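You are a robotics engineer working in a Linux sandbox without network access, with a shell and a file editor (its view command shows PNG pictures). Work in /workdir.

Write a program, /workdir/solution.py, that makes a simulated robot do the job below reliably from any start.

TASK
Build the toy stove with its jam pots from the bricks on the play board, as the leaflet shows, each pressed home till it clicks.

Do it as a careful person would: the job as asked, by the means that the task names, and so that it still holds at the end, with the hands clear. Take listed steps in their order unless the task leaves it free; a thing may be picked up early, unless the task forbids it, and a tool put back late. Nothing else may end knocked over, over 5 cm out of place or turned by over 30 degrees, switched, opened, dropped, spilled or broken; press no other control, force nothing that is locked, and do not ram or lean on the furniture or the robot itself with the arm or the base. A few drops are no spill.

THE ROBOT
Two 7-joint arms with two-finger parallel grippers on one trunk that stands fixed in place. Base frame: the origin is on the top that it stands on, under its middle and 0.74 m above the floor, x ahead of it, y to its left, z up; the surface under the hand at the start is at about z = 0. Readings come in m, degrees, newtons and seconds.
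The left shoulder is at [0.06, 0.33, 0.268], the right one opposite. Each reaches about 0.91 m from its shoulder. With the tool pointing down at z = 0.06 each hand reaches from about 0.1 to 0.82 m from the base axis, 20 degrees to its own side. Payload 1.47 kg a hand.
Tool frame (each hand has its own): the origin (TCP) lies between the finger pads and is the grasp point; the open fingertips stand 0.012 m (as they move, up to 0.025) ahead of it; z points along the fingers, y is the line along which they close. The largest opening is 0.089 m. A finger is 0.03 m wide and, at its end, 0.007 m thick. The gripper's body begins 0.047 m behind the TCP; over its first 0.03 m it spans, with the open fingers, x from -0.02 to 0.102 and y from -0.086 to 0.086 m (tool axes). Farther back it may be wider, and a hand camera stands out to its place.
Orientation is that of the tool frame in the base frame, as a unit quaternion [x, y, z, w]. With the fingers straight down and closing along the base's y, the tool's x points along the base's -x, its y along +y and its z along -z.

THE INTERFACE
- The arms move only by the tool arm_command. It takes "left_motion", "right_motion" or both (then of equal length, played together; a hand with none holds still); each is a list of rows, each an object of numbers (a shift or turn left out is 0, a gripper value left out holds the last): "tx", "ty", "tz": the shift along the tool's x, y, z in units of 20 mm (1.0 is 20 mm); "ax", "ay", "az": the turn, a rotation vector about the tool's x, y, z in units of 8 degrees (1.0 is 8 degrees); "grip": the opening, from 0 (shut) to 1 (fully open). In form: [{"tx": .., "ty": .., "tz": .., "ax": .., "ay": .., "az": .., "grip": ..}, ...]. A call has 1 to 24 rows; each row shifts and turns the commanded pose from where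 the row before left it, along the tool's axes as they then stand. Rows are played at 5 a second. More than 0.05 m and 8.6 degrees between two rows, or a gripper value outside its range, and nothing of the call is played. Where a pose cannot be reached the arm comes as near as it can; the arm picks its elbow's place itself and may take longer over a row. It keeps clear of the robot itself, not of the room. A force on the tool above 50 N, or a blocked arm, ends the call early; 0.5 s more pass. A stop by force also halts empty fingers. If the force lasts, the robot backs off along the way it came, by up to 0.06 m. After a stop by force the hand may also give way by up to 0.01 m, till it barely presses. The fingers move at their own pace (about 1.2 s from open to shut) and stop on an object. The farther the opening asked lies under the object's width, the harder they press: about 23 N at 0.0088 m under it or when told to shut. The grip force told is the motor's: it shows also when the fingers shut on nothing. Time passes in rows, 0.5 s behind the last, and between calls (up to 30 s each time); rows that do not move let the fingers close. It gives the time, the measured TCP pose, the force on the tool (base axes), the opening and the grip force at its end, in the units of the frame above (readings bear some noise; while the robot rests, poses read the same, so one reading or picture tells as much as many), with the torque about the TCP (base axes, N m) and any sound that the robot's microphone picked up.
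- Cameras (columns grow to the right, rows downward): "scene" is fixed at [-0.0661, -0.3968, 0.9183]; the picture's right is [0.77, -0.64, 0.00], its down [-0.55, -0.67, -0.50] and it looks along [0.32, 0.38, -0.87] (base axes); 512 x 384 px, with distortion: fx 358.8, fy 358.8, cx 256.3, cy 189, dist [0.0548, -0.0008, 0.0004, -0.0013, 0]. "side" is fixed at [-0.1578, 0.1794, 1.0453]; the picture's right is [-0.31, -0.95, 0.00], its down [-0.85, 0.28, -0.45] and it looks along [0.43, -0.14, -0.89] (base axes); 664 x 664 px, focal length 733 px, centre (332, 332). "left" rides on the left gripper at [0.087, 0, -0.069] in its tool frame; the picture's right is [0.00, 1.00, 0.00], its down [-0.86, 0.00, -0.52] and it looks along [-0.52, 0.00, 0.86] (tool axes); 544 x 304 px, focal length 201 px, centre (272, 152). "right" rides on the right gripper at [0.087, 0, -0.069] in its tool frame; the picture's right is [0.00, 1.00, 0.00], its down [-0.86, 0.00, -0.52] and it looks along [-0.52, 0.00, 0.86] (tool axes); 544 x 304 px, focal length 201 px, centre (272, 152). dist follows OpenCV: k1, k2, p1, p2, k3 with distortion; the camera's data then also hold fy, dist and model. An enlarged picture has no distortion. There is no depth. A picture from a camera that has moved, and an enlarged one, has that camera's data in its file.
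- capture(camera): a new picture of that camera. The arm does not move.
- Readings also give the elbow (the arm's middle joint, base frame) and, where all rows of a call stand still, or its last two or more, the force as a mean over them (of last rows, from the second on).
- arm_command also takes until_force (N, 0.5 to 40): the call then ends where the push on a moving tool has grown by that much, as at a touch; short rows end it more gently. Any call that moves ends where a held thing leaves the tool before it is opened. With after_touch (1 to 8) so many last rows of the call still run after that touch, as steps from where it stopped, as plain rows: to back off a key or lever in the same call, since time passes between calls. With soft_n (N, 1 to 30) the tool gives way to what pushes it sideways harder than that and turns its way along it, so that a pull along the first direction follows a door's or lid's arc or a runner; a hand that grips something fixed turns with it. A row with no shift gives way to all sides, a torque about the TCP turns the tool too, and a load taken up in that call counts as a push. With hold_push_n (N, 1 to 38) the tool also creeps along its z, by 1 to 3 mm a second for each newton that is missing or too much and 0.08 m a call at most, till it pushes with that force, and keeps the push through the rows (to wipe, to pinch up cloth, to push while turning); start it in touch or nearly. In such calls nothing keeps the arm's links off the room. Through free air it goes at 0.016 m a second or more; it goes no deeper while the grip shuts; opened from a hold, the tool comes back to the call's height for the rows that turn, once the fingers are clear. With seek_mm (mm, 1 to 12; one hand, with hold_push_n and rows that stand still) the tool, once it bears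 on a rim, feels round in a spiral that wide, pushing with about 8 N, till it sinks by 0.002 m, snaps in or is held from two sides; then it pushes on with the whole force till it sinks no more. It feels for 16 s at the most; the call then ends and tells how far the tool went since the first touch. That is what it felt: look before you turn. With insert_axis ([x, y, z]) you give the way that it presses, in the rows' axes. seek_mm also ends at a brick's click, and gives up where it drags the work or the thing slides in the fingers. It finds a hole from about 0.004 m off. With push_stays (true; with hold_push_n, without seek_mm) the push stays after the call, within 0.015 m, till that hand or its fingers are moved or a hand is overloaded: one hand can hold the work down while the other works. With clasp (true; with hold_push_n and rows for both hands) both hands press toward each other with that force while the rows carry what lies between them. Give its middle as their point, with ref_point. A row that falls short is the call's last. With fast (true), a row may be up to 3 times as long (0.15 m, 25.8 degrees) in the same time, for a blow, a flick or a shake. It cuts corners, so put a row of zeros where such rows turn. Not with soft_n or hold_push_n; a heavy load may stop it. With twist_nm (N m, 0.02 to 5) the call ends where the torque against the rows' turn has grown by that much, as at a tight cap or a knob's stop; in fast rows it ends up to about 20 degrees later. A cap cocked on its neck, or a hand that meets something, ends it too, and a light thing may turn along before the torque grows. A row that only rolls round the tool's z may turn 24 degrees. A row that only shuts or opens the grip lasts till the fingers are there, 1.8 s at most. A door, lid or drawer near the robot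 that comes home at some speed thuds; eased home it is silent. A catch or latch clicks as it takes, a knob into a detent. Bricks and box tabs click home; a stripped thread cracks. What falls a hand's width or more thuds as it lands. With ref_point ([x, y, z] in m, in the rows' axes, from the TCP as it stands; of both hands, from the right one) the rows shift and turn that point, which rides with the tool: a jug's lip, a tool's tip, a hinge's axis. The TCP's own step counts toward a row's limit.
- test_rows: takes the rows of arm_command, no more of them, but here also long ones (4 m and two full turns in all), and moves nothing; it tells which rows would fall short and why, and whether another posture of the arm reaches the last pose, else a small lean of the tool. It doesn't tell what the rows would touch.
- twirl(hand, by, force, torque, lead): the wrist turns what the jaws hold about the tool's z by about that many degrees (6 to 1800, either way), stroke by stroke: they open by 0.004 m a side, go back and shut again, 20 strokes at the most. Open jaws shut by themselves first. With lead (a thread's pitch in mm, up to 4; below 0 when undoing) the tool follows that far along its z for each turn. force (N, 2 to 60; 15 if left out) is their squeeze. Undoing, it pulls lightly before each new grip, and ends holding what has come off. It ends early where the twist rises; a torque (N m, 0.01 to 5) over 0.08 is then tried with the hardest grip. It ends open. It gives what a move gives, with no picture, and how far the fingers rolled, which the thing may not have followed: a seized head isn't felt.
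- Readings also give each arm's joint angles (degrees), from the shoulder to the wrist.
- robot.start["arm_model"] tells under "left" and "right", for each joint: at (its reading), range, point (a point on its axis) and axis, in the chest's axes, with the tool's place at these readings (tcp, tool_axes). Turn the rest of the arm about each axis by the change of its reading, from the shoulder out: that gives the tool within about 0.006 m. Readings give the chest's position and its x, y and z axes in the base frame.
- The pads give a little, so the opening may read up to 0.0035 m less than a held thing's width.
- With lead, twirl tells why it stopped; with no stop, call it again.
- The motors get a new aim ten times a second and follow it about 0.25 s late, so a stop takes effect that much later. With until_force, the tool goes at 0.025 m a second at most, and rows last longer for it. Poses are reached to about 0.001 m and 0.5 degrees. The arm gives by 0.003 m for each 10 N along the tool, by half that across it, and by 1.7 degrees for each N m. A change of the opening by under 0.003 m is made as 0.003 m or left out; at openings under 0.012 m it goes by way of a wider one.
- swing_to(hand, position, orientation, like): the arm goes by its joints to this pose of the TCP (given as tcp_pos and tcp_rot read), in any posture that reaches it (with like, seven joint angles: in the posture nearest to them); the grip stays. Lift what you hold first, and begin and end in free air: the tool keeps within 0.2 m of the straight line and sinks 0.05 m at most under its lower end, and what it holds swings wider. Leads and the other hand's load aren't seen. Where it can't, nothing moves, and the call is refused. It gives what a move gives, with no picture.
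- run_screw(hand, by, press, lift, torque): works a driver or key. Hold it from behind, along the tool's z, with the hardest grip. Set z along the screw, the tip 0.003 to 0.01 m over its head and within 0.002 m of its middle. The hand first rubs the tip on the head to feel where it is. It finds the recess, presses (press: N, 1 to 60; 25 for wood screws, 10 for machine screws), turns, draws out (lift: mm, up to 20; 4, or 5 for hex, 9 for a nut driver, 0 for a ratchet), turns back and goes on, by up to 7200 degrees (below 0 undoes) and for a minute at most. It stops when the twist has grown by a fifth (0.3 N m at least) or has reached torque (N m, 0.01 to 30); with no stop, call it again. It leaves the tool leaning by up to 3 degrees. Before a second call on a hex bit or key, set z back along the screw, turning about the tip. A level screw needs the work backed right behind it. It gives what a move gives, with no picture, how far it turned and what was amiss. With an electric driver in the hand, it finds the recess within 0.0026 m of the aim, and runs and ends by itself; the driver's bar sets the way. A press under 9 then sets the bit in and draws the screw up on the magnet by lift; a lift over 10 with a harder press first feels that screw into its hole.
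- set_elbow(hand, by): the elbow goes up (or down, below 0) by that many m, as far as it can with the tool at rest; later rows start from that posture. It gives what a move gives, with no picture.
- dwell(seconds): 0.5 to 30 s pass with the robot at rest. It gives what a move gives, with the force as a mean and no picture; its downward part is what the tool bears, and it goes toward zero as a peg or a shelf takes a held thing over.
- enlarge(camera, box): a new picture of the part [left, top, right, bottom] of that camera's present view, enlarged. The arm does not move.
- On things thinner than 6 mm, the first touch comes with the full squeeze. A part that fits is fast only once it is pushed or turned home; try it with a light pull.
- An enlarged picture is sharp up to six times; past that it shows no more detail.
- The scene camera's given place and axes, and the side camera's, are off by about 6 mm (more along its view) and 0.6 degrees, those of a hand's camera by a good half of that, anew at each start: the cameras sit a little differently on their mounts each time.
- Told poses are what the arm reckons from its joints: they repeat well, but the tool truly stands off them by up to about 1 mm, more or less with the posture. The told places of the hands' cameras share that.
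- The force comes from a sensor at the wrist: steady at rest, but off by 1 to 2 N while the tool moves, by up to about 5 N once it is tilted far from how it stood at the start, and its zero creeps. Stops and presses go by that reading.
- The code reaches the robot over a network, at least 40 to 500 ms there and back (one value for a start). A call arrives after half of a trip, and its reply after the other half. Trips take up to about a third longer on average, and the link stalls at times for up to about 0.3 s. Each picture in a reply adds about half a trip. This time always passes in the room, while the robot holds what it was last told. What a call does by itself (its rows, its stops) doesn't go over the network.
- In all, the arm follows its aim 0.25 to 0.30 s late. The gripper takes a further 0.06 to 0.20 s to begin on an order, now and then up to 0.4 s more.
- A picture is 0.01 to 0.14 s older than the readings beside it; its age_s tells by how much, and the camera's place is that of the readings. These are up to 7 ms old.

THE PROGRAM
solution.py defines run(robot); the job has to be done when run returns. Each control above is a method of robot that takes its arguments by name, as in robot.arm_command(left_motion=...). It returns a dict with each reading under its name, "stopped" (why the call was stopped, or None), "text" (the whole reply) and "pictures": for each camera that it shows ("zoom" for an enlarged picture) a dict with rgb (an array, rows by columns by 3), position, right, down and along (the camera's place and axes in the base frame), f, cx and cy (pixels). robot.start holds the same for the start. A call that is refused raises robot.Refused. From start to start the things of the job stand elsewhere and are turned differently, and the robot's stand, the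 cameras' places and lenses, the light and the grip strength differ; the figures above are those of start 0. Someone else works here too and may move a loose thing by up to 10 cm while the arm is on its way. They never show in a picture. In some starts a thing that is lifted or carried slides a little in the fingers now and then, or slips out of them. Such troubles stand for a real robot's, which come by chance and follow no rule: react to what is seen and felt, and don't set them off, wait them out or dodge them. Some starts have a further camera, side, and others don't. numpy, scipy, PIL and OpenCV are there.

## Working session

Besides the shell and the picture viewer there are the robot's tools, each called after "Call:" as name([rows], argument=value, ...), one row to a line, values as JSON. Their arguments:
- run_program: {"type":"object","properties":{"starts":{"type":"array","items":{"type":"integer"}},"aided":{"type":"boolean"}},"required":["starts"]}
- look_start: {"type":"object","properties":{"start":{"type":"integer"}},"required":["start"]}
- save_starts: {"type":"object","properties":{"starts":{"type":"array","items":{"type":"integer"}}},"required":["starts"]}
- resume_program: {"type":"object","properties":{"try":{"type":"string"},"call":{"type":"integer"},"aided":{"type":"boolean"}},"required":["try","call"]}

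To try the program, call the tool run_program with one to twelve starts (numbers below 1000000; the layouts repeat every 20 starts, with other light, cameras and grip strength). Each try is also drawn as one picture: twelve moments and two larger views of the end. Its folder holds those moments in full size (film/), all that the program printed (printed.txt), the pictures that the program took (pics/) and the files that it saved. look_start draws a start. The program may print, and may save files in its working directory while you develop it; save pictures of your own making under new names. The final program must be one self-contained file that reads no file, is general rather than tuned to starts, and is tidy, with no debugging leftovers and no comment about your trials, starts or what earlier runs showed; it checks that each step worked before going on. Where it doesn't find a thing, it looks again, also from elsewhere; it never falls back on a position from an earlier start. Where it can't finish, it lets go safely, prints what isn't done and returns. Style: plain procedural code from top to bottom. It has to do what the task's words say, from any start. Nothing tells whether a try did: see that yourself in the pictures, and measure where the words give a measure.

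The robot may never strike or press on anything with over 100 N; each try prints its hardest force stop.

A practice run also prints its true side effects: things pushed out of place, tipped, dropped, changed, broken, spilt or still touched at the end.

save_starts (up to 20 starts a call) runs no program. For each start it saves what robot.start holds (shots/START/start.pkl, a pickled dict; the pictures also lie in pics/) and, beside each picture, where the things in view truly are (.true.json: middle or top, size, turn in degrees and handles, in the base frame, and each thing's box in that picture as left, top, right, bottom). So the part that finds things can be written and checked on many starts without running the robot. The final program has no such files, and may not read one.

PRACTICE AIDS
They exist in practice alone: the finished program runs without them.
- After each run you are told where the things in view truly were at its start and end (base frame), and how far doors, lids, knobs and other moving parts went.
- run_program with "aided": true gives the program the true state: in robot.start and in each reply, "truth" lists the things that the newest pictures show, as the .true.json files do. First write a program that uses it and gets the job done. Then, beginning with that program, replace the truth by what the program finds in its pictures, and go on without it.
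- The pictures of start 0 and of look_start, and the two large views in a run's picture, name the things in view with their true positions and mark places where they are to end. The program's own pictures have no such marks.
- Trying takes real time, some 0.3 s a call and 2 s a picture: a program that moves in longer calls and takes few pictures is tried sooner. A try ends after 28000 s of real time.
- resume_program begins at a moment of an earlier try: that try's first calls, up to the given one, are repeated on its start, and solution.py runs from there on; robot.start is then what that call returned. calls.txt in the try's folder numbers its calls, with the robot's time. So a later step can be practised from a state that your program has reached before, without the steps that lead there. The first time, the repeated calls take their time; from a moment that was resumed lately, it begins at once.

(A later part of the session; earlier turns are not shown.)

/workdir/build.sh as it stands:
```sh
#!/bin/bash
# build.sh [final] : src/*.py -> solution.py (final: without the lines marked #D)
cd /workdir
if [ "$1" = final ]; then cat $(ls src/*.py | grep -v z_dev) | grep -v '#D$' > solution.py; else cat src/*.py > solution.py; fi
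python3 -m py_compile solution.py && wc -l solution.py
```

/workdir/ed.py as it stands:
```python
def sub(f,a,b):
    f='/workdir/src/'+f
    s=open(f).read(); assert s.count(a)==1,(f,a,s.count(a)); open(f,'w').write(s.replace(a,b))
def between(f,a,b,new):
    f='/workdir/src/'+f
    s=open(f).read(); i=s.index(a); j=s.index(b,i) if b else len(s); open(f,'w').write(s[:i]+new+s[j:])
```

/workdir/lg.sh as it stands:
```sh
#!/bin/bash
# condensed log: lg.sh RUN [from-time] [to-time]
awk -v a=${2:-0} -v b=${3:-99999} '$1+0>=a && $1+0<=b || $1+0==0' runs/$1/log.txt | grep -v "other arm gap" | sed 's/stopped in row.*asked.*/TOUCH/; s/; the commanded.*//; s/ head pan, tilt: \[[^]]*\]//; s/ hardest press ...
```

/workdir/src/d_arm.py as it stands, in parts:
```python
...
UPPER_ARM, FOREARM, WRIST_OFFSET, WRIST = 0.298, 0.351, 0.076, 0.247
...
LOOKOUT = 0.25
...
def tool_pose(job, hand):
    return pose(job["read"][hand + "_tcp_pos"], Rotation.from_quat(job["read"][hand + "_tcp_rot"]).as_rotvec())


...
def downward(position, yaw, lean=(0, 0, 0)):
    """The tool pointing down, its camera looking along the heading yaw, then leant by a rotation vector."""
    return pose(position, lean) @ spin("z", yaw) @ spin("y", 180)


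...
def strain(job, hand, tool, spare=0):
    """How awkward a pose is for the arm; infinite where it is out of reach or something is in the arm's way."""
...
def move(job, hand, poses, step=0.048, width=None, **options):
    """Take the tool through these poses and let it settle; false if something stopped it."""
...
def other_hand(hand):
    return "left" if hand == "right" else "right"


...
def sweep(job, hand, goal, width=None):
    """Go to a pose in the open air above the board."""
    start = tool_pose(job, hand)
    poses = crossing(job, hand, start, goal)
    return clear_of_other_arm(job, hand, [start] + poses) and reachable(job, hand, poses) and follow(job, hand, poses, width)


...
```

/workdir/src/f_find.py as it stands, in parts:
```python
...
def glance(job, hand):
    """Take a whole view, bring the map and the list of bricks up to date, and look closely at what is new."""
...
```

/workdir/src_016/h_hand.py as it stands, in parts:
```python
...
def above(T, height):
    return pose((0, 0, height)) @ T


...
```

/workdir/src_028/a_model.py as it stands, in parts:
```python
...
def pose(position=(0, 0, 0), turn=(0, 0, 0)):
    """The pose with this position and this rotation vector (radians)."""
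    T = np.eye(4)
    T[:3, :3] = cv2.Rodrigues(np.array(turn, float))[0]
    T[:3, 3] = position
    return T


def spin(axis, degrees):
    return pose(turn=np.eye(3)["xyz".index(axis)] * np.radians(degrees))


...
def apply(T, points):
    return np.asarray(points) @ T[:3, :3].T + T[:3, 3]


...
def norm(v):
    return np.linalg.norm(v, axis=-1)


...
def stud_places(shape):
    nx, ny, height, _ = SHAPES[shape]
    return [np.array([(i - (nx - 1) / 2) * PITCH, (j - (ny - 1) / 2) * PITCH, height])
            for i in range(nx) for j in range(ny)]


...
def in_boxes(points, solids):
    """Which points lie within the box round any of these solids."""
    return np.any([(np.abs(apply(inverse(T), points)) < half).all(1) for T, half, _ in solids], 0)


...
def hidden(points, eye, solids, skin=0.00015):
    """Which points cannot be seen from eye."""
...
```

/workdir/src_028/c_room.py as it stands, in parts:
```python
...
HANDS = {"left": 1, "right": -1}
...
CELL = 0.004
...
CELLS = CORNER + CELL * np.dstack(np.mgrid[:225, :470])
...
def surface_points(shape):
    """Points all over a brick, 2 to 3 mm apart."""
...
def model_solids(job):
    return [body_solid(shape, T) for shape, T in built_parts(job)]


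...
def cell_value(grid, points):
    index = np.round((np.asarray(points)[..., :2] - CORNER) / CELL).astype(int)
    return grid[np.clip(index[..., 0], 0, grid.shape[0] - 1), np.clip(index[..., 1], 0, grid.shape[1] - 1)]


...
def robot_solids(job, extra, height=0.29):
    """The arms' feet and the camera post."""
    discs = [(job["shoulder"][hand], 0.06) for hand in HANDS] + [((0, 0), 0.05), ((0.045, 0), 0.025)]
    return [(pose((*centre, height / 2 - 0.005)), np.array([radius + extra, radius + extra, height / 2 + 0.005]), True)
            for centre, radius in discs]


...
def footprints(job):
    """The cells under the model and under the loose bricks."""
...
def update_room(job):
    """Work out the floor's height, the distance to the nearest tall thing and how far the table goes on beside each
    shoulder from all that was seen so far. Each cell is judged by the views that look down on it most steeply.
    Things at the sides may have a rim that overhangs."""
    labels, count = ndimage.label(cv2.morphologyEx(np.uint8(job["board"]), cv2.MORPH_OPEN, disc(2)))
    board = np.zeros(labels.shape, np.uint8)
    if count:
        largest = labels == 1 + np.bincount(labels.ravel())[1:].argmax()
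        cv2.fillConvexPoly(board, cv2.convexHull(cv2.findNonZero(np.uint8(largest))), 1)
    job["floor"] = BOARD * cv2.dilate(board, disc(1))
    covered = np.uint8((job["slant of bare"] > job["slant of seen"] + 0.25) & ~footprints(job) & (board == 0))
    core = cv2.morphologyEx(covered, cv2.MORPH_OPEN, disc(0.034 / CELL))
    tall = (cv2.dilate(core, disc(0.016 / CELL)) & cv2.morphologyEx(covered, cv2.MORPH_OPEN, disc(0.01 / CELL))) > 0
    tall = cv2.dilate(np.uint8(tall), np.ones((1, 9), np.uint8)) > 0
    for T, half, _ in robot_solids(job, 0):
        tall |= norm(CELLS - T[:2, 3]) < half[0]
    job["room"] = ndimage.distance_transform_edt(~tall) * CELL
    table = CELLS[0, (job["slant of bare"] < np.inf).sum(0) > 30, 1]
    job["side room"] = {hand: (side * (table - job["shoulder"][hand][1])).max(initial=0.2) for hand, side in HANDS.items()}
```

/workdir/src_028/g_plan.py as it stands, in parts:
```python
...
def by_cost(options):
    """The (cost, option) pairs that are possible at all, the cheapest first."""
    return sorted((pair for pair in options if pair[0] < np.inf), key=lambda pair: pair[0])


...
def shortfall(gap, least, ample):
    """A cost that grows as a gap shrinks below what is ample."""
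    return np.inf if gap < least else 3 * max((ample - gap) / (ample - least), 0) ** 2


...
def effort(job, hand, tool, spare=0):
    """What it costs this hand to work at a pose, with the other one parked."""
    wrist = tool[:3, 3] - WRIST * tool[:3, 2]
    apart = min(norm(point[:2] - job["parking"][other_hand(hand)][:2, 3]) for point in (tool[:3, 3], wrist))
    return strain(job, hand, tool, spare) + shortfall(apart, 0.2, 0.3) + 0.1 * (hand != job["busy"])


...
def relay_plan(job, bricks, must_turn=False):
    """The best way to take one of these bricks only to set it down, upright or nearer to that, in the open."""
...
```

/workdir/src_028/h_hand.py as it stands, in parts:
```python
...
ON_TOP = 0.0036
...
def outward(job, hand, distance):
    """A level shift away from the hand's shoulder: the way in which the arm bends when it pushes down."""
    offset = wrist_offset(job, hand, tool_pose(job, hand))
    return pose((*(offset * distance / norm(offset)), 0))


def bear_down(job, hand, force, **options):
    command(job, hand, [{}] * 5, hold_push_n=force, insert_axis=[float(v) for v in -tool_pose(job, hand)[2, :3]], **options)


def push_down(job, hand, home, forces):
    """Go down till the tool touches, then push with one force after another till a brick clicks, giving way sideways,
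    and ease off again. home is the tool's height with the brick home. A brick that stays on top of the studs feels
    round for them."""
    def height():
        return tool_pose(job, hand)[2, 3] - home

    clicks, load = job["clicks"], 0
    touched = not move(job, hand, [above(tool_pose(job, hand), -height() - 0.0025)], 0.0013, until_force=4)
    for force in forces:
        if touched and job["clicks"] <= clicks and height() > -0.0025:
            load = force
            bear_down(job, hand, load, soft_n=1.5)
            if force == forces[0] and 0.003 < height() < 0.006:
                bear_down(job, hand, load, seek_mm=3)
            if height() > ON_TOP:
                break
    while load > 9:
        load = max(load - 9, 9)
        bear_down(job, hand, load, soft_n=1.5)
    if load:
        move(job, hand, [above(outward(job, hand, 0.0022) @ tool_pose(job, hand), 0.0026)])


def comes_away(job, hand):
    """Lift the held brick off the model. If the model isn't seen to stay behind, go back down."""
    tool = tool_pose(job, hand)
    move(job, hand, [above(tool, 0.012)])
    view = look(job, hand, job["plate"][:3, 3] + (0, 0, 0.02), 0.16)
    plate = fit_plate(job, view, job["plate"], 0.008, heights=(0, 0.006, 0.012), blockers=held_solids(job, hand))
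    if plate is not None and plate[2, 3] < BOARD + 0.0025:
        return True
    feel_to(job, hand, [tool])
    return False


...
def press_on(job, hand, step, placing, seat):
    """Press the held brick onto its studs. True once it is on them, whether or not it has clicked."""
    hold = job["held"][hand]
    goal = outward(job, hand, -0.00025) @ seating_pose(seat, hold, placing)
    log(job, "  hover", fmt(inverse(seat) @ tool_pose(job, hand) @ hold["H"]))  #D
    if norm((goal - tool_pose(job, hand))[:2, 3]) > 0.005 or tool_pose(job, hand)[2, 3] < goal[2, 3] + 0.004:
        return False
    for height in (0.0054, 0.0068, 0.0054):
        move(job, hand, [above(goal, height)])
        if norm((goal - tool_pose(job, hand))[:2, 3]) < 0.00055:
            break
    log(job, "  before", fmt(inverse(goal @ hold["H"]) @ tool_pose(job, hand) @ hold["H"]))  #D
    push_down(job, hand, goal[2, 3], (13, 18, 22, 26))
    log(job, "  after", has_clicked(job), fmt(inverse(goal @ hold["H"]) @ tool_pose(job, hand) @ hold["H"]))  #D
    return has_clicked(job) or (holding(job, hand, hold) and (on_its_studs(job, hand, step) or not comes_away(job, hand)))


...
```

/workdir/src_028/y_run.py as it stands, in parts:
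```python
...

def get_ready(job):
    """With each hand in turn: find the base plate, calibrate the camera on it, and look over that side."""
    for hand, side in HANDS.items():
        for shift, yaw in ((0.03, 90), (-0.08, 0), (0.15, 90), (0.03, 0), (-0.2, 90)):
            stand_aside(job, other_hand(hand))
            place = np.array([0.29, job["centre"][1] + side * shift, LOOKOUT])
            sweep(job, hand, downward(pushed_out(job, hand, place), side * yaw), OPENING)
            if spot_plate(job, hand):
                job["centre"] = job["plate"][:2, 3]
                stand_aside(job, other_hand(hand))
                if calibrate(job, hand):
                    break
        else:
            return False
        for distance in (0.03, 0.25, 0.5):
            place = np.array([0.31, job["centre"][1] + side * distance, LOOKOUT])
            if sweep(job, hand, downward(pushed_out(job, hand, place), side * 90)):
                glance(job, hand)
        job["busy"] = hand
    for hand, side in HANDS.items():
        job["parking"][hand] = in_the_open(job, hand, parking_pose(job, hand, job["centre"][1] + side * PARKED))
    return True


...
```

```bash
cd /workdir && W=260 ./lg.sh 029_start25 322 349 | grep -v elbow; W=260 ./lg.sh 029_start25 794 816 | grep -v elbow; grep -c pop runs/*/log.txt | grep -v ":0"
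```

```text
 323.1 > r 7 {'until_force': 6} [270.6 10.3 72.2] yaw -88.7 lean 0.5 F [-0.2, -0.1, -0.2] w 47.5 28
 323.1 picture 62 right zoom 1.9
 323.1 hold [ 0.2 -0.3 -0.4] [-0.2 0. 0.1] q 0.85 H [-0.8 0.2 32.1] [179.8 -0.2 -89.9]
 323.1 plate [278.1 8.9 5.9] [ -0.2 -0.1 -89. ] q 0.82 outline 0.000
 323.1 hover [0.4 0.5 8.6] [ 0. 0.1 -179.8]
 324.8 > r 2 [269.6 9.6 68.7] yaw -88.7 lean 0.5 F [-0.2, -0.2, -0.1] w 47.5 28
 324.8 before [ 0.4 -0.1 5.1] [0. 0.1 0.2]
 326.4 > r 7 {'until_force': 4} [270. 10.1 66.9] yaw -88.7 lean 0.5 F [-0.3, -0.6, -0.1] w 47.5 28 TOUCH
 328.1 > r 5 {'hold_push_n': 13} [270.1 9.9 63.8] yaw -88.8 lean 0.3 F [0.0, -1.6, 12.7] w 47.5 28 heard: click
 329.8 > r 5 {'hold_push_n': 9} [270.1 9.8 63.8] yaw -88.8 lean 0.3 F [0.6, -0.3, 9.8] w 47.5 28
 330.8 > r 2 [270.2 9.9 63.7] yaw -88.7 lean 0.4 F [-1.5, -2.1, 5.9] w 47.5 27 heard: pop
 330.8 after False [-0.2 -0.5 0.1] [-0.2 -0. 0.2]
 330.8 picture 63 right zoom 1.8
 330.8 hold [0.1 0.3 0.1] [0.4 0.1 0.1] q 0.80 H [-1.1 0.1 32. ] [-179.8 -0.3 -89.9]
 330.8 plate [277.9 9.1 6.1] [ -0.1 -0.1 -89. ] q 0.82 outline 0.000
 330.8 sits [ 0.2 -0.2 0.1] [ 0.2 -0.1 -179.7]
 332.9 > r 1 [270.1 9.9 63.7] yaw -88.7 lean 0.5 F [-0.2, -0.2, -0.1] w 55.4 0
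 334.2 > r 3 [269.5 9.8 111.9] yaw -88.7 lean 0.4 F [-0.1, -0.4, -0.3] w 55.4 0
 334.2 picture 64 right zoom 2.0
 334.2 plate [277.9 9.1 5.9] [ -0.1 -0. -89. ] q 0.82 outline 0.000
 334.2 proud [ 0. -0. 0.3] [-0.2 0.3 0. ] q 0.83
 336.1 > r 2 [270.4 9.7 108.3] yaw -89.2 lean 0.3 F [-0.2, -0.1, -0.1] w 39.6 0
 337.7 > r 1 [270.4 9.7 108.4] yaw -89.2 lean 0.3 F [-0.1, -0.2, -0.1] w 0.0 23
 339.8 > r 7 {'until_force': 6} [269.5 8.7 85.4] yaw -88.7 lean 0.4 F [-0.3, -0.3, -0.2] w 0.0 22
 342.0 > r 8 {'until_force': 4} [269.9 9.1 79.6] yaw -88.7 lean 0.4 F [-0.2, -0.6, 0.2] w 0.0 23 TOUCH
 343.7 > r 5 {'hold_push_n': 16} [269.7 8.8 79.2] yaw -88.7 lean 0.4 F [-0.4, 0.6, 13.2] w 0.0 22 heard: click
 345.4 > r 5 {'hold_push_n': 9} [269.8 8.8 79.2] yaw -88.7 lean 0.2 F [-1.3, -0.3, 11.9] w 0.0 22
 346.5 > r 2 [269.8 8.7 79.2] yaw -88.7 lean 0.3 F [-0.9, -2.0, 7.1] w 0.0 22
 347.6 > r 2 [269.1 8.1 116.3] yaw -89.2 lean 0.2 F [-0.3, 0.4, -0.6] w 0.0 23
 794.4 > l 2 [282.6 10. 119.7] yaw 91.2 lean 11.5 F [0.0, 0.0, -0.7] w 15.5 28
 795.5 > l 2 [283.5 11. 118.6] yaw 91.2 lean 11.1 F [0.0, 0.0, -0.6] w 15.5 28
 795.5 before [ 0.6 -0.5 5.1] [-0.1 -0. 0.1]
 796.9 > l 7 {'until_force': 4} [282.9 11. 117.7] yaw 91.2 lean 11.1 F [-0.1, -0.1, -0.9] w 15.5 28 TOUCH
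 798.6 > l 5 {'hold_push_n': 13} [283. 10.9 113.6] yaw 91.3 lean 10.7 F [0.9, 0.9, 9.5] w 15.5 28 heard: click
 800.3 > l 5 {'hold_push_n': 9} [282.9 11. 113.6] yaw 91.3 lean 10.6 F [0.6, -1.7, 6.6] w 15.5 28
 801.4 > l 2 [283. 11. 113.6] yaw 91.2 lean 10.8 F [0.1, 0.5, 4.3] w 15.5 29 heard: pop
 801.4 after False [0.4 0. 0.1] [-0.1 0.3 0.1]
 801.4 picture 127 left zoom 1.8
 801.4 hold [0.1 0.1 0.3] [ 0. -0.2 0.1] q 0.64 H [ 7.2 -0.4 35.9] [ 179.7 -10.7 -179.8]
 801.4 plate [275. 11.4 6. ] [ -0.1 0.2 -89. ] q 0.70 outline 0.000
 801.4 sits [0.9 0.2 0.5] [ 0. -0.1 -180. ]
 804.1 > l 1 [283.1 11. 113.6] yaw 91.2 lean 10.8 F [0.0, -0.1, -0.6] w 23.8 0
 805.4 > l 3 [282.5 11.2 161.5] yaw 91.1 lean 11.1 F [0.2, 0.0, -0.8] w 23.8 0
 805.4 picture 128 left zoom 2.1
 805.4 plate [274.8 11.2 6.1] [ -0.1 0.2 -88.9] q 0.72 outline 0.000
 805.4 proud [ 0. -0. 0.4] [0.1 1. 0.1] q 0.81
 807.7 > l 3 [282.5 11.6 154.6] yaw 90.8 lean 0.4 F [0.1, -0.1, -0.5] w 39.6 0
 809.1 > l 1 [282.5 11.6 154.5] yaw 90.8 lean 0.3 F [0.1, -0.1, -0.5] w 0.0 23
 811.2 > l 7 {'until_force': 6} [283.6 11. 129.9] yaw 91.1 lean 0.2 F [0.1, -0.1, -0.4] w 0.0 23
 813.3 > l 8 {'until_force': 4} [283.9 11.3 124.3] yaw 91.1 lean 0.3 F [-0.1, 0.2, 0.2] w 0.0 23 heard: click TOUCH
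 814.4 > l 2 [282.2 11.4 163.7] yaw 91.1 lean 0.3 F [0.2, -0.1, -0.8] w 0.0 23
runs/015_start8/log.txt:1
runs/016_start20/log.txt:2
runs/018_start20/log.txt:1
runs/020_start20/log.txt:2
runs/021_start20/log.txt:2
runs/022_start22/log.txt:1
runs/029_start25/log.txt:2
```

```bash
cd /workdir && python3 - <<'E'
from ed import *
# the wrist keeps off the other shoulder
sub('g_plan.py','''    wrist = tool[:3, 3] - WRIST * tool[:3, 2]
    apart = min(norm(point[:2] - job["parking"][other_hand(hand)][:2, 3]) for point in (tool[:3, 3], wrist))
    return strain(job, hand, tool, spare) + shortfall(apart, 0.2, 0.3) + 0.1 * (hand != job["busy"])
''','''    wrist, other = tool[:3, 3] - WRIST * tool[:3, 2], other_hand(hand)
    apart = min(norm(point[:2] - job["parking"][other][:2, 3]) for point in (tool[:3, 3], wrist))
    cost = shortfall(apart, 0.2, 0.3) + shortfall(norm(wrist[:2] - job["shoulder"][other]), 0.19, 0.25)
    return cost + strain(job, hand, tool, spare) + 0.1 * (hand != job["busy"])
''')
between('h_hand.py','def push_down(','def comes_away(','''def push_down(job, hand, home, forces, studs=0):
    """Go down till the tool touches, then push with one force after another till a brick has clicked, giving way
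    sideways, and ease off again. home is the tool's height with the brick home. A held brick that stays on top of
    its studs, of which there are so many, feels round for them."""
    def height():
        return tool_pose(job, hand)[2, 3] - home

    clicks, load = job["clicks"], 0
    touched = not move(job, hand, [above(tool_pose(job, hand), -height() - 0.0025)], 0.0013, until_force=4)
    for force in forces:
        if touched and (job["clicks"] <= clicks or load < 16) and height() > -0.0025:
            load = force
            bear_down(job, hand, load, soft_n=1.5)
            if studs and job["clicks"] <= clicks and (0.002 if load > 2.8 * studs else 0.0033) < height() < 0.006:
                studs = 0
                bear_down(job, hand, load, seek_mm=3)
            if height() > ON_TOP:
                break
    while load > 9:
        load = max(load - 9, 9)
        bear_down(job, hand, load, soft_n=1.5)
    if load:
        move(job, hand, [above(outward(job, hand, 0.0022) @ tool_pose(job, hand), 0.0026)])


''')
sub('h_hand.py','push_down(job, hand, goal[2, 3], (13, 18, 22, 26))','push_down(job, hand, goal[2, 3], (13, 18, 22, 26), len(stud_places(step[1])))')
E
cat > mc.py <<'E'
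# mc.py RUN shape : heat map of where a brick could be taken (ideal tub)
from dev import *
import dev
dev.VERBOSE=False
run,shape=sys.argv[1],sys.argv[2]; ideal=len(sys.argv)>3
job=pickle.load(open(f'runs/{run}/job15.pkl' if os.path.exists(f'runs/{run}/job15.pkl') else f'runs/{run}/job.pkl','rb')); job.setdefault('shoulder height',0.268)
first=pickle.load(open(f'runs/{run}/job.pkl','rb'))
update_room(job); c=job['centre']
if ideal:
    tall=job['room']==0
    tall[(CELLS[...,1]<c[1]-0.36)&(CELLS[...,0]<c[0]+0.3)&(CELLS[...,0]>0.125)]=False
    tall|=(CELLS[...,1]<c[1]-0.44)&(CELLS[...,0]>c[0]-0.08)&(CELLS[...,0]<c[0]+0.25)
    job['room']=ndimage.distance_transform_edt(~tall)*CELL
starts=np.array([b['T'][:2,3] for b in first['loose']])
job['loose']=[]; job['tried']=[]
im=np.full(CELLS.shape[:2]+(3,),255,'u1'); im[job['floor']>0]=(255,220,190); im[job['room']==0]=(120,120,120); im[footprints(job)]=0
rng=np.random.default_rng(0); t0=time.time(); bad=tot=0
for i in range(2,225,5):
  for j in range(2,470,5):
    p=CELLS[i,j]; w=(norm(starts-p)<0.1).sum()
    if not w: continue
    T=pose((*p,job['floor'][i,j]))@spin('z',rng.uniform(0,360)); pts=apply(T,surface_points(shape))
    solid=robot_solids(job,0.0)+[(A,h+(0,0,.1),r) for A,h,r in model_solids(job)[:1]]
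    if hidden(pts+(0,0,0.0),np.array([*p,0.011]),[]).any() or in_boxes(pts,solid[-1:]).any() or any((norm(pts[:,:2]-A[:2,3])<h[0]).any() for A,h,_ in solid[:-1]): continue
    if job['room'][i,j]==0 and not (c[1]-0.47<p[1]<c[1]-0.4) : continue
    near=cell_value(job['room'],pts).min()<0.09 or min(norm(p-s) for s in job['shoulder'].values())<0.24 or norm(p)<0.2 or norm(p-c)<0.13
    tot+=w
    if not near: continue
    b={'shape':shape,'colour':'x','T':T}; job['loose']=[b]
    plan=relay_plan(job,[b]); bad+=w*(plan is None)
    im[i-2:i+2,j-2:j+2]=(0,0,255) if plan is None else (0,200,0) if plan['cost']<8 else (0,200,200)
print(run,shape,'bad share %.3f'%(bad/tot),time.time()-t0)
cv2.imwrite(f'v/mc_{run}_{shape[:3]}.png',cv2.resize(im[::-1,::-1],None,fx=2,fy=2,interpolation=cv2.INTER_NEAREST))
E
(python3 mc.py 029_start30 "round plate" i & python3 mc.py 029_start25 "2x3 brick" i; wait); python3 -c "
import cv2,numpy as np
cv2.imwrite('v/a.png',np.vstack([cv2.imread('v/mc_029_start30_rou.png'),cv2.imread('v/mc_029_start25_2x3.png')]))"
```

```text
029_start30 round plate bad share 0.032 70.68932676315308
029_start25 2x3 brick bad share 0.020 233.46456861495972
```

View /workdir/v/a.png

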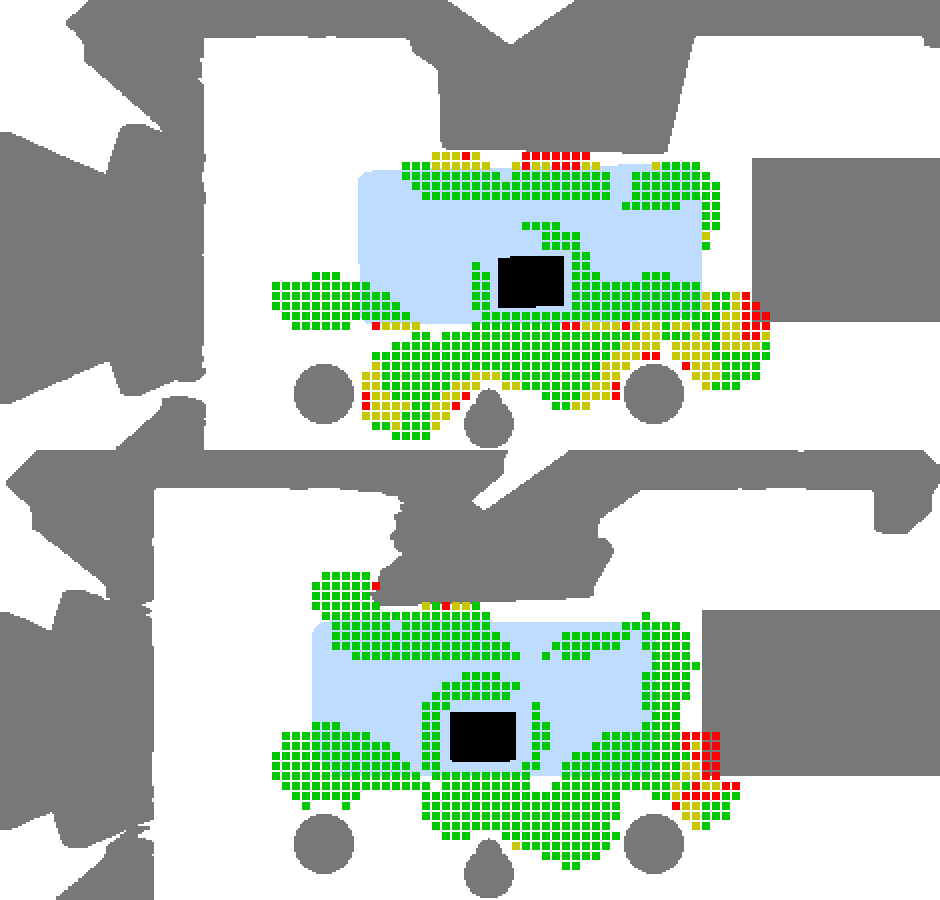

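```bash
cd /workdir && python3 - <<'E'
from ed import *
sub('y_run.py','''def get_ready(job):''','''def look_behind(job, hand):
    """A thing that stands at this side hides the ground on its near side from the lookouts: look from there, too."""
    side, lens = HANDS[hand], pose((-job["mount"][hand][0, 3], 0, 0))
    options = []
    for x, yaw in product((0, 0.02, 0.04), range(0, 121, 15)):
        tool = downward((*job["centre"] + (x - 0.085, 0.42 * side), LOOKOUT), side * yaw) @ lens
        options.append((strain(job, hand, tool, 0.005) + 100 * x + abs(yaw - 90) / 60, tool))
    if cell_value(job["room"], job["centre"] + (0, 0.5 * side)) < 0.03:
        if any(sweep(job, hand, tool) for _, tool in by_cost(options)[:3]):
            glance(job, hand)


def get_ready(job):''')
sub('y_run.py','''                glance(job, hand)
        job["busy"] = hand
''','''                glance(job, hand)
        look_behind(job, hand)
        job["busy"] = hand
''')
sub('c_room.py','''    tall = cv2.dilate(np.uint8(tall), np.ones((1, 9), np.uint8)) > 0
''','''    tall = cv2.dilate(np.uint8(tall), np.ones((1, 9), np.uint8)) > 0
    tall |= (cv2.dilate(np.uint8(tall), np.ones((5, 1), np.uint8)) > 0) & (CELLS[..., 0] < job["centre"][0] + 0.15)
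''')
E
cat > t6.py <<'E'
from dev import *
job=pickle.load(open('runs/029_start30/job.pkl','rb'))
job['side room']['right']=0.5
for cx in (0.228,0.278,0.3):
  for cy in np.arange(-0.15,0.28,0.05):
    job['centre']=np.array([cx,cy]); hand='right'
    side, lens = HANDS[hand], pose((-job["mount"][hand][0, 3], 0, 0))
    options = []
    for x, yaw in product((0, 0.02, 0.04), range(0, 121, 15)):
        tool = downward((*job["centre"] + (x - 0.085, 0.42 * side), LOOKOUT), side * yaw) @ lens
        options.append((strain(job, hand, tool, 0.005) + 100 * x + abs(yaw - 90) / 60, (x,yaw,np.round(tool[:2,3],3),np.round((tool@job['mount'][hand])[:2,3],3))))
    print(cx,round(cy,2),by_cost(options)[:1])
E
python3 t6.py
```

```text
0.228 -0.15 [(np.float64(1.612938262450739), (0, 120, array([ 0.1  , -0.645]), array([ 0.143, -0.57 ])))]
0.228 -0.1 [(np.float64(1.55951771580254), (0, 120, array([ 0.1  , -0.595]), array([ 0.143, -0.52 ])))]
0.228 -0.05 [(np.float64(2.3734614750935092), (0, 105, array([ 0.121, -0.554]), array([ 0.143, -0.47 ])))]
0.228 0.0 [(np.float64(5.210439611149372), (0.02, 90, array([ 0.163, -0.507]), array([ 0.163, -0.42 ])))]
0.228 0.05 [(np.float64(7.9970982740486285), (0.04, 60, array([ 0.226, -0.445]), array([ 0.183, -0.37 ])))]
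0.228 0.1 []
0.228 0.15 [(np.float64(8.434136247171796), (0.04, 15, array([ 0.267, -0.292]), array([ 0.183, -0.27 ])))]
0.228 0.2 [(np.float64(4.693684260128459), (0, 0, array([ 0.23, -0.22]), array([ 0.143, -0.22 ])))]
0.228 0.25 [(np.float64(3.023121328539363), (0, 15, array([ 0.227, -0.192]), array([ 0.143, -0.17 ])))]
0.278 -0.15 [(np.float64(1.2645080326988545), (0, 120, array([ 0.15 , -0.645]), array([ 0.193, -0.57 ])))]
0.278 -0.1 [(np.float64(1.1523544373165668), (0, 120, array([ 0.15 , -0.595]), array([ 0.193, -0.52 ])))]
0.278 -0.05 [(np.float64(1.216252098597304), (0, 105, array([ 0.171, -0.554]), array([ 0.193, -0.47 ])))]
0.278 0.0 [(np.float64(2.275840331385804), (0, 90, array([ 0.193, -0.507]), array([ 0.193, -0.42 ])))]
0.278 0.05 [(np.float64(3.60312282099643), (0, 60, array([ 0.236, -0.445]), array([ 0.193, -0.37 ])))]
0.278 0.1 [(np.float64(4.104129004343784), (0, 45, array([ 0.254, -0.381]), array([ 0.193, -0.32 ])))]
0.278 0.15 [(np.float64(3.868053508001769), (0, 30, array([ 0.268, -0.313]), array([ 0.193, -0.27 ])))]
0.278 0.2 [(np.float64(2.9504007895798665), (0, 30, array([ 0.268, -0.263]), array([ 0.193, -0.22 ])))]
0.278 0.25 [(np.float64(1.6874653352052973), (0, 30, array([ 0.268, -0.213]), array([ 0.193, -0.17 ])))]
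0.3 -0.15 [(np.float64(1.1193296589874375), (0, 120, array([ 0.172, -0.645]), array([ 0.215, -0.57 ])))]
0.3 -0.1 [(np.float64(0.9861493458194468), (0, 120, array([ 0.172, -0.595]), array([ 0.215, -0.52 ])))]
0.3 -0.05 [(np.float64(1.0239566000140257), (0, 105, array([ 0.193, -0.554]), array([ 0.215, -0.47 ])))]
0.3 0.0 [(np.float64(1.5486787334015317), (0, 90, array([ 0.215, -0.507]), array([ 0.215, -0.42 ])))]
0.3 0.05 [(np.float64(2.5633751213697993), (0, 90, array([ 0.215, -0.457]), array([ 0.215, -0.37 ])))]
0.3 0.1 [(np.float64(3.077304291286256), (0, 60, array([ 0.258, -0.395]), array([ 0.215, -0.32 ])))]
0.3 0.15 [(np.float64(2.912240970621893), (0, 45, array([ 0.276, -0.331]), array([ 0.215, -0.27 ])))]
0.3 0.2 [(np.float64(2.1728591918876723), (0, 30, array([ 0.29 , -0.263]), array([ 0.215, -0.22 ])))]
0.3 0.25 [(np.float64(1.2402200003291668), (0, 45, array([ 0.276, -0.231]), array([ 0.215, -0.17 ])))]
```

```bash
cd /workdir && python3 - <<'E'
from ed import *
sub('y_run.py','range(0, 121, 15)','range(0, 106, 15)')
E
./build.sh
```

```text
2239 solution.py
```

Call:
run_program(starts=[30,29,34,27,33,37])

```text
start 30: the program ran to its end; ended at 849 s after 627 calls; force stops 0; side effects: none; picture: runs/030_start30/film.png
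truly, at the start (base frame, m): green base plate middle [0.286, -0.084, 0.011], turned -87.0 degrees; black two-by-three brick middle [0.452, 0.064, 0.018], turned -60.0 degrees; white two-by-three brick middle [0.422, 0.147, 0.018], turned -149.0 degrees; white two-by-three brick middle [0.394, 0.274, 0.015], turned 86.0 degrees; orange two-by-three brick middle [0.435, -0.37, 0.018], turned -132.0 degrees; white two-by-three brick middle [0.279, 0.34, 0.012], turned 91.0 degrees; white two-by-three brick middle [0.285, 0.196, 0.018], turned 111.0 degrees; dark grey three-by-three building plate middle [0.469, -0.138, 0.011], turned 176.0 degrees; dark grey three-by-three building plate middle [0.314, -0.197, 0.011], turned -3.0 degrees; white one-by-six brick middle [0.151, -0.247, 0.012], turned -156.0 degrees; purple round brick middle [0.129, -0.168, 0.012], turned -51.0 degrees; blue round brick middle [0.16, -0.055, 0.012], turned 56.0 degrees; red round plate middle [0.258, -0.319, 0.011], turned 167.0 degrees; blue round brick middle [0.067, 0.159, 0.012], turned 94.0 degrees; yellow one-by-two brick middle [0.155, 0.05, 0.012], turned -5.0 degrees; black round plate middle [0.17, -0.464, 0.005], turned -66.0 degrees
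truly, at the end (base frame, m): green base plate middle [0.286, -0.085, 0.011], turned -89.0 degrees; black two-by-three brick middle [0.278, -0.085, 0.024], turned -179.0 degrees; white two-by-three brick middle [0.279, -0.117, 0.024], turned -179.0 degrees; white two-by-three brick middle [0.278, -0.053, 0.043], turned 1.0 degrees; orange two-by-three brick middle [0.278, -0.085, 0.043], turned 1.0 degrees; white two-by-three brick middle [0.279, -0.117, 0.043], turned 1.0 degrees; white two-by-three brick middle [0.277, -0.053, 0.024], turned 1.0 degrees; dark grey three-by-three building plate middle [0.279, -0.109, 0.056], turned -179.0 degrees; dark grey three-by-three building plate middle [0.278, -0.061, 0.056], turned 1.0 degrees; white one-by-six brick middle [0.294, -0.085, 0.069], turned 91.0 degrees; purple round brick middle [0.27, -0.053, 0.069], turned -89.0 degrees; blue round brick middle [0.271, -0.117, 0.069], turned 91.0 degrees; red round plate middle [0.27, -0.053, 0.082], turned 91.0 degrees; blue round brick middle [0.271, -0.117, 0.088], turned 1.0 degrees; yellow one-by-two brick middle [0.294, -0.085, 0.088], turned -89.0 degrees; black round plate middle [0.271, -0.117, 0.101], turned -179.0 degrees

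start 29: the program ran to its end; ended at 861 s after 603 calls; force stops 0; side effects: none; picture: runs/030_start29/film.png
truly, at the start (base frame, m): green base plate middle [0.281, -0.059, 0.011], turned -88.0 degrees; black two-by-three brick middle [0.368, 0.076, 0.018], turned -82.0 degrees; white two-by-three brick middle [0.136, 0.156, 0.012], turned -22.0 degrees; white two-by-three brick middle [0.305, 0.252, 0.018], turned -158.0 degrees; orange two-by-three brick middle [0.453, -0.26, 0.018], turned 7.0 degrees; white two-by-three brick middle [0.441, 0.254, 0.018], turned 4.0 degrees; white two-by-three brick middle [0.492, 0.038, 0.018], turned -27.0 degrees; dark grey three-by-three building plate middle [0.407, -0.326, 0.011], turned -137.0 degrees; dark grey three-by-three building plate middle [0.052, -0.154, 0.005], turned -81.0 degrees; white one-by-six brick middle [0.163, -0.107, 0.015], turned 2.0 degrees; purple round brick middle [0.235, -0.375, 0.018], turned -55.0 degrees; blue round brick middle [0.423, -0.121, 0.018], turned -142.0 degrees; red round plate middle [0.303, -0.171, 0.011], turned -148.0 degrees; blue round brick middle [0.433, 0.367, 0.012], turned -94.0 degrees; yellow one-by-two brick middle [0.161, -0.036, 0.012], turned -10.0 degrees; black round plate middle [0.329, -0.439, 0.005], turned -94.0 degrees
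truly, at the end (base frame, m): green base plate middle [0.278, -0.062, 0.011], turned -88.0 degrees; black two-by-three brick middle [0.27, -0.062, 0.024], turned -178.0 degrees; white two-by-three brick middle [0.271, -0.094, 0.043], turned -178.0 degrees; white two-by-three brick middle [0.269, -0.03, 0.024], turned -178.0 degrees; orange two-by-three brick middle [0.27, -0.062, 0.043], turned 2.0 degrees; white two-by-three brick middle [0.271, -0.094, 0.024], turned 2.0 degrees; white two-by-three brick middle [0.269, -0.03, 0.043], turned -178.0 degrees; dark grey three-by-three building plate middle [0.269, -0.038, 0.056], turned 2.0 degrees; dark grey three-by-three building plate middle [0.271, -0.086, 0.056], turned -178.0 degrees; white one-by-six brick middle [0.286, -0.061, 0.069], turned 92.0 degrees; purple round brick middle [0.261, -0.03, 0.069], turned 92.0 degrees; blue round brick middle [0.263, -0.094, 0.069], turned 92.0 degrees; red round plate middle [0.261, -0.03, 0.082], turned 92.0 degrees; blue round brick middle [0.263, -0.094, 0.088], turned -178.0 degrees; yellow one-by-two brick middle [0.286, -0.061, 0.088], turned 92.0 degrees; black round plate middle [0.263, -0.094, 0.101], turned -178.0 degrees

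start 34: the program ran to its end; ended at 912 s after 640 calls; force stops 0; side effects: none; picture: runs/030_start34/film.png
truly, at the start (base frame, m): green base plate middle [0.228, 0.109, 0.011], turned -88.0 degrees; black two-by-three brick middle [0.466, 0.122, 0.015], turned -176.0 degrees; white two-by-three brick middle [0.434, 0.344, 0.018], turned 177.0 degrees; white two-by-three brick middle [0.24, 0.235, 0.018], turned -10.0 degrees; orange two-by-three brick middle [0.467, 0.023, 0.015], turned 4.0 degrees; white two-by-three brick middle [0.416, 0.209, 0.018], turned -4.0 degrees; white two-by-three brick middle [0.269, 0.415, 0.018], turned 36.0 degrees; dark grey three-by-three building plate middle [0.387, -0.129, 0.011], turned 35.0 degrees; dark grey three-by-three building plate middle [0.26, -0.073, 0.011], turned 35.0 degrees; white one-by-six brick middle [0.152, -0.032, 0.018], turned -64.0 degrees; purple round brick middle [0.072, -0.125, 0.012], turned 72.0 degrees; blue round brick middle [-0.001, 0.462, 0.012], turned 144.0 degrees; red round plate middle [0.184, -0.127, 0.011], turned 177.0 degrees; blue round brick middle [0.326, 0.124, 0.018], turned -144.0 degrees; yellow one-by-two brick middle [0.078, 0.454, 0.012], turned -69.0 degrees; black round plate middle [0.282, -0.199, 0.011], turned 66.0 degrees
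truly, at the end (base frame, m): green base plate middle [0.225, 0.113, 0.011], turned -90.0 degrees; black two-by-three brick middle [0.217, 0.113, 0.024], turned -180.0 degrees; white two-by-three brick middle [0.217, 0.081, 0.024], turned 0.0 degrees; white two-by-three brick middle [0.217, 0.081, 0.043], turned 0.0 degrees; orange two-by-three brick middle [0.217, 0.113, 0.043], turned -180.0 degrees; white two-by-three brick middle [0.217, 0.145, 0.024], turned -180.0 degrees; white two-by-three brick middle [0.217, 0.145, 0.043], turned -180.0 degrees; dark grey three-by-three building plate middle [0.217, 0.089, 0.056], turned -180.0 degrees; dark grey three-by-three building plate middle [0.217, 0.137, 0.056], turned -180.0 degrees; white one-by-six brick middle [0.233, 0.113, 0.069], turned -90.0 degrees; purple round brick middle [0.209, 0.145, 0.069], turned 0.0 degrees; blue round brick middle [0.209, 0.081, 0.088], turned 0.0 degrees; red round plate middle [0.209, 0.145, 0.082], turned 90.0 degrees; blue round brick middle [0.209, 0.081, 0.069], turned 90.0 degrees; black round plate middle [0.209, 0.081, 0.101], turned 90.0 degrees; red round brick middle [0.185, 0.057, 0.024], turned -84.0 degrees

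start 27: the program ran to its end; ended at 1084 s after 752 calls; force stops 0; side effects: none; picture: runs/030_start27/film.png
truly, at the start (base frame, m): green base plate middle [0.278, 0.259, 0.011], turned -88.0 degrees; black two-by-three brick middle [0.263, 0.653, 0.012], turned -160.0 degrees; white two-by-three brick middle [0.238, 0.493, 0.018], turned -64.0 degrees; white two-by-three brick middle [0.365, 0.39, 0.018], turned -100.0 degrees; orange two-by-three brick middle [0.513, 0.357, 0.016], turned -150.0 degrees; white two-by-three brick middle [0.438, 0.542, 0.018], turned -34.0 degrees; white two-by-three brick middle [0.554, 0.61, 0.012], turned 116.0 degrees; dark grey three-by-three building plate middle [0.455, 0.115, 0.011], turned 81.0 degrees; dark grey three-by-three building plate middle [0.302, 0.137, 0.011], turned -174.0 degrees; white one-by-six brick middle [0.1, 0.153, 0.012], turned 148.0 degrees; purple round brick middle [0.26, 0.058, 0.018], turned -88.0 degrees; blue round brick middle [0.29, 0.569, 0.018], turned 158.0 degrees; red round plate middle [0.08, 0.046, 0.005], turned 1.0 degrees; blue round brick middle [0.417, 0.716, 0.012], turned 0.0 degrees; yellow one-by-two brick middle [0.167, 0.484, 0.012], turned 127.0 degrees; black round plate middle [0.1, -0.047, 0.005], turned 20.0 degrees
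truly, at the end (base frame, m): green base plate middle [0.276, 0.26, 0.011], turned -89.0 degrees; black two-by-three brick middle [0.268, 0.26, 0.024], turned 1.0 degrees; white two-by-three brick middle [0.268, 0.292, 0.043], turned 1.0 degrees; white two-by-three brick middle [0.268, 0.292, 0.024], turned 1.0 degrees; orange two-by-three brick middle [0.268, 0.26, 0.043], turned 1.0 degrees; white two-by-three brick middle [0.269, 0.228, 0.024], turned -179.0 degrees; white two-by-three brick middle [0.269, 0.228, 0.043], turned 1.0 degrees; dark grey three-by-three building plate middle [0.269, 0.236, 0.056], turned 91.0 degrees; dark grey three-by-three building plate middle [0.268, 0.284, 0.056], turned -89.0 degrees; white one-by-six brick middle [0.284, 0.26, 0.069], turned 91.0 degrees; purple round brick middle [0.26, 0.292, 0.069], turned -89.0 degrees; blue round brick middle [0.261, 0.228, 0.069], turned 1.0 degrees; red round plate middle [0.26, 0.292, 0.082], turned -89.0 degrees; blue round brick middle [0.261, 0.228, 0.088], turned -89.0 degrees; yellow one-by-two brick middle [0.284, 0.26, 0.088], turned 91.0 degrees; black round plate middle [0.261, 0.228, 0.101], turned -89.0 degrees

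start 33: the program ran to its end; ended at 575 s after 332 calls; force stops 0; side effects: none; picture: runs/030_start33/film.png
truly, at the start (base frame, m): green base plate middle [0.278, 0.259, 0.011], turned -88.0 degrees; black two-by-three brick middle [0.13, 0.429, 0.012], turned 87.0 degrees; white two-by-three brick middle [0.313, 0.67, 0.012], turned -101.0 degrees; white two-by-three brick middle [0.131, 0.639, 0.012], turned -157.0 degrees; orange two-by-three brick middle [0.481, 0.19, 0.018], turned 62.0 degrees; white two-by-three brick middle [0.155, 0.556, 0.012], turned -126.0 degrees; white two-by-three brick middle [0.521, 0.445, 0.015], turned -72.0 degrees; dark grey three-by-three building plate middle [0.427, 0.274, 0.011], turned -77.0 degrees; dark grey three-by-three building plate middle [0.305, 0.062, 0.011], turned 142.0 degrees; white one-by-six brick middle [0.185, 0.064, 0.016], turned 126.0 degrees; purple round brick middle [0.137, 0.161, 0.012], turned 110.0 degrees; blue round brick middle [0.225, 0.482, 0.018], turned -117.0 degrees; red round plate middle [0.159, -0.053, 0.005], turned 144.0 degrees; blue round brick middle [0.398, 0.659, 0.012], turned -92.0 degrees; yellow one-by-two brick middle [0.36, 0.404, 0.018], turned -28.0 degrees; black round plate middle [0.234, -0.152, 0.005], turned -113.0 degrees
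truly, at the end (base frame, m): green base plate middle [0.278, 0.26, 0.011], turned -88.0 degrees; black two-by-three brick middle [0.27, 0.259, 0.024], turned 2.0 degrees; white two-by-three brick middle [0.313, 0.67, 0.012], turned -101.0 degrees; white two-by-three brick middle [0.397, 0.348, 0.018], turned 60.0 degrees; orange two-by-three brick middle [0.481, 0.19, 0.018], turned 62.0 degrees; white two-by-three brick middle [0.155, 0.556, 0.012], turned -126.0 degrees; white two-by-three brick middle [0.521, 0.445, 0.015], turned -72.0 degrees; dark grey three-by-three building plate middle [0.427, 0.274, 0.011], turned -77.0 degrees; dark grey three-by-three building plate middle [0.305, 0.062, 0.011], turned 142.0 degrees; white one-by-six brick middle [0.185, 0.064, 0.016], turned 126.0 degrees; purple round brick middle [0.137, 0.161, 0.012], turned 110.0 degrees; blue round brick middle [0.225, 0.482, 0.018], turned -117.0 degrees; red round plate middle [0.159, -0.053, 0.005], turned 144.0 degrees; blue round brick middle [0.398, 0.659, 0.012], turned -92.0 degrees; yellow one-by-two brick middle [0.36, 0.404, 0.018], turned -28.0 degrees; black round plate middle [0.234, -0.152, 0.005], turned -113.0 degrees
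Not built in: white 2x3 brick
Not built in: white 2x3 brick
Not built in: orange 2x3 brick
Not built in: white 2x3 brick
Not built in: white 2x3 brick
Not built in: grey 3x3 plate
Not built in: grey 3x3 plate
Not built in: white 1x6 brick
Not built in: purple round brick
Not built in: blue round brick
Not built in: red round plate
Not built in: blue round brick
Not built in: yellow 1x2 brick
Not built in: black round plate
Not built in: red small round brick

start 37: the program ran to its end; ended at 874 s after 594 calls; force stops 0; side effects: none; picture: runs/030_start37/film.png
truly, at the start (base frame, m): green base plate middle [0.278, 0.059, 0.011], turned -88.0 degrees; black two-by-three brick middle [0.449, 0.39, 0.018], turned -160.0 degrees; white two-by-three brick middle [0.29, 0.203, 0.018], turned 78.0 degrees; white two-by-three brick middle [0.202, 0.178, 0.018], turned 173.0 degrees; orange two-by-three brick middle [0.499, -0.038, 0.018], turned 166.0 degrees; white two-by-three brick middle [0.55, 0.284, 0.012], turned -89.0 degrees; white two-by-three brick middle [0.411, 0.096, 0.018], turned -21.0 degrees; dark grey three-by-three building plate middle [0.419, -0.229, 0.011], turned 23.0 degrees; dark grey three-by-three building plate middle [0.31, -0.076, 0.011], turned 6.0 degrees; white one-by-six brick middle [0.144, -0.056, 0.012], turned -36.0 degrees; purple round brick middle [0.251, -0.261, 0.018], turned -91.0 degrees; blue round brick middle [0.482, 0.118, 0.018], turned 145.0 degrees; red round plate middle [0.262, -0.165, 0.011], turned 3.0 degrees; blue round brick middle [0.425, 0.193, 0.018], turned 40.0 degrees; yellow one-by-two brick middle [0.38, 0.332, 0.018], turned -63.0 degrees; black round plate middle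 [0.072, -0.177, 0.005], turned 102.0 degrees
truly, at the end (base frame, m): green base plate middle [0.276, 0.059, 0.011], turned -90.0 degrees; black two-by-three brick middle [0.268, 0.059, 0.024], turned 180.0 degrees; white two-by-three brick middle [0.268, 0.091, 0.024], turned 0.0 degrees; white two-by-three brick middle [0.268, 0.027, 0.043], turned 180.0 degrees; orange two-by-three brick middle [0.268, 0.059, 0.043], turned 180.0 degrees; white two-by-three brick middle [0.268, 0.091, 0.043], turned 180.0 degrees; white two-by-three brick middle [0.268, 0.027, 0.024], turned 180.0 degrees; dark grey three-by-three building plate middle [0.268, 0.035, 0.056], turned 180.0 degrees; dark grey three-by-three building plate middle [0.268, 0.083, 0.056], turned 90.0 degrees; white one-by-six brick middle [0.284, 0.059, 0.069], turned 90.0 degrees; purple round brick middle [0.26, 0.091, 0.069], turned -90.0 degrees; blue round brick middle [0.26, 0.027, 0.088], turned -90.0 degrees; red round plate middle [0.26, 0.091, 0.082], turned -90.0 degrees; blue round brick middle [0.26, 0.027, 0.069], turned 90.0 degrees; yellow one-by-two brick middle [0.284, 0.059, 0.088], turned 90.0 degrees; black round plate middle [0.26, 0.026, 0.101], turned 0.0 degrees
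```

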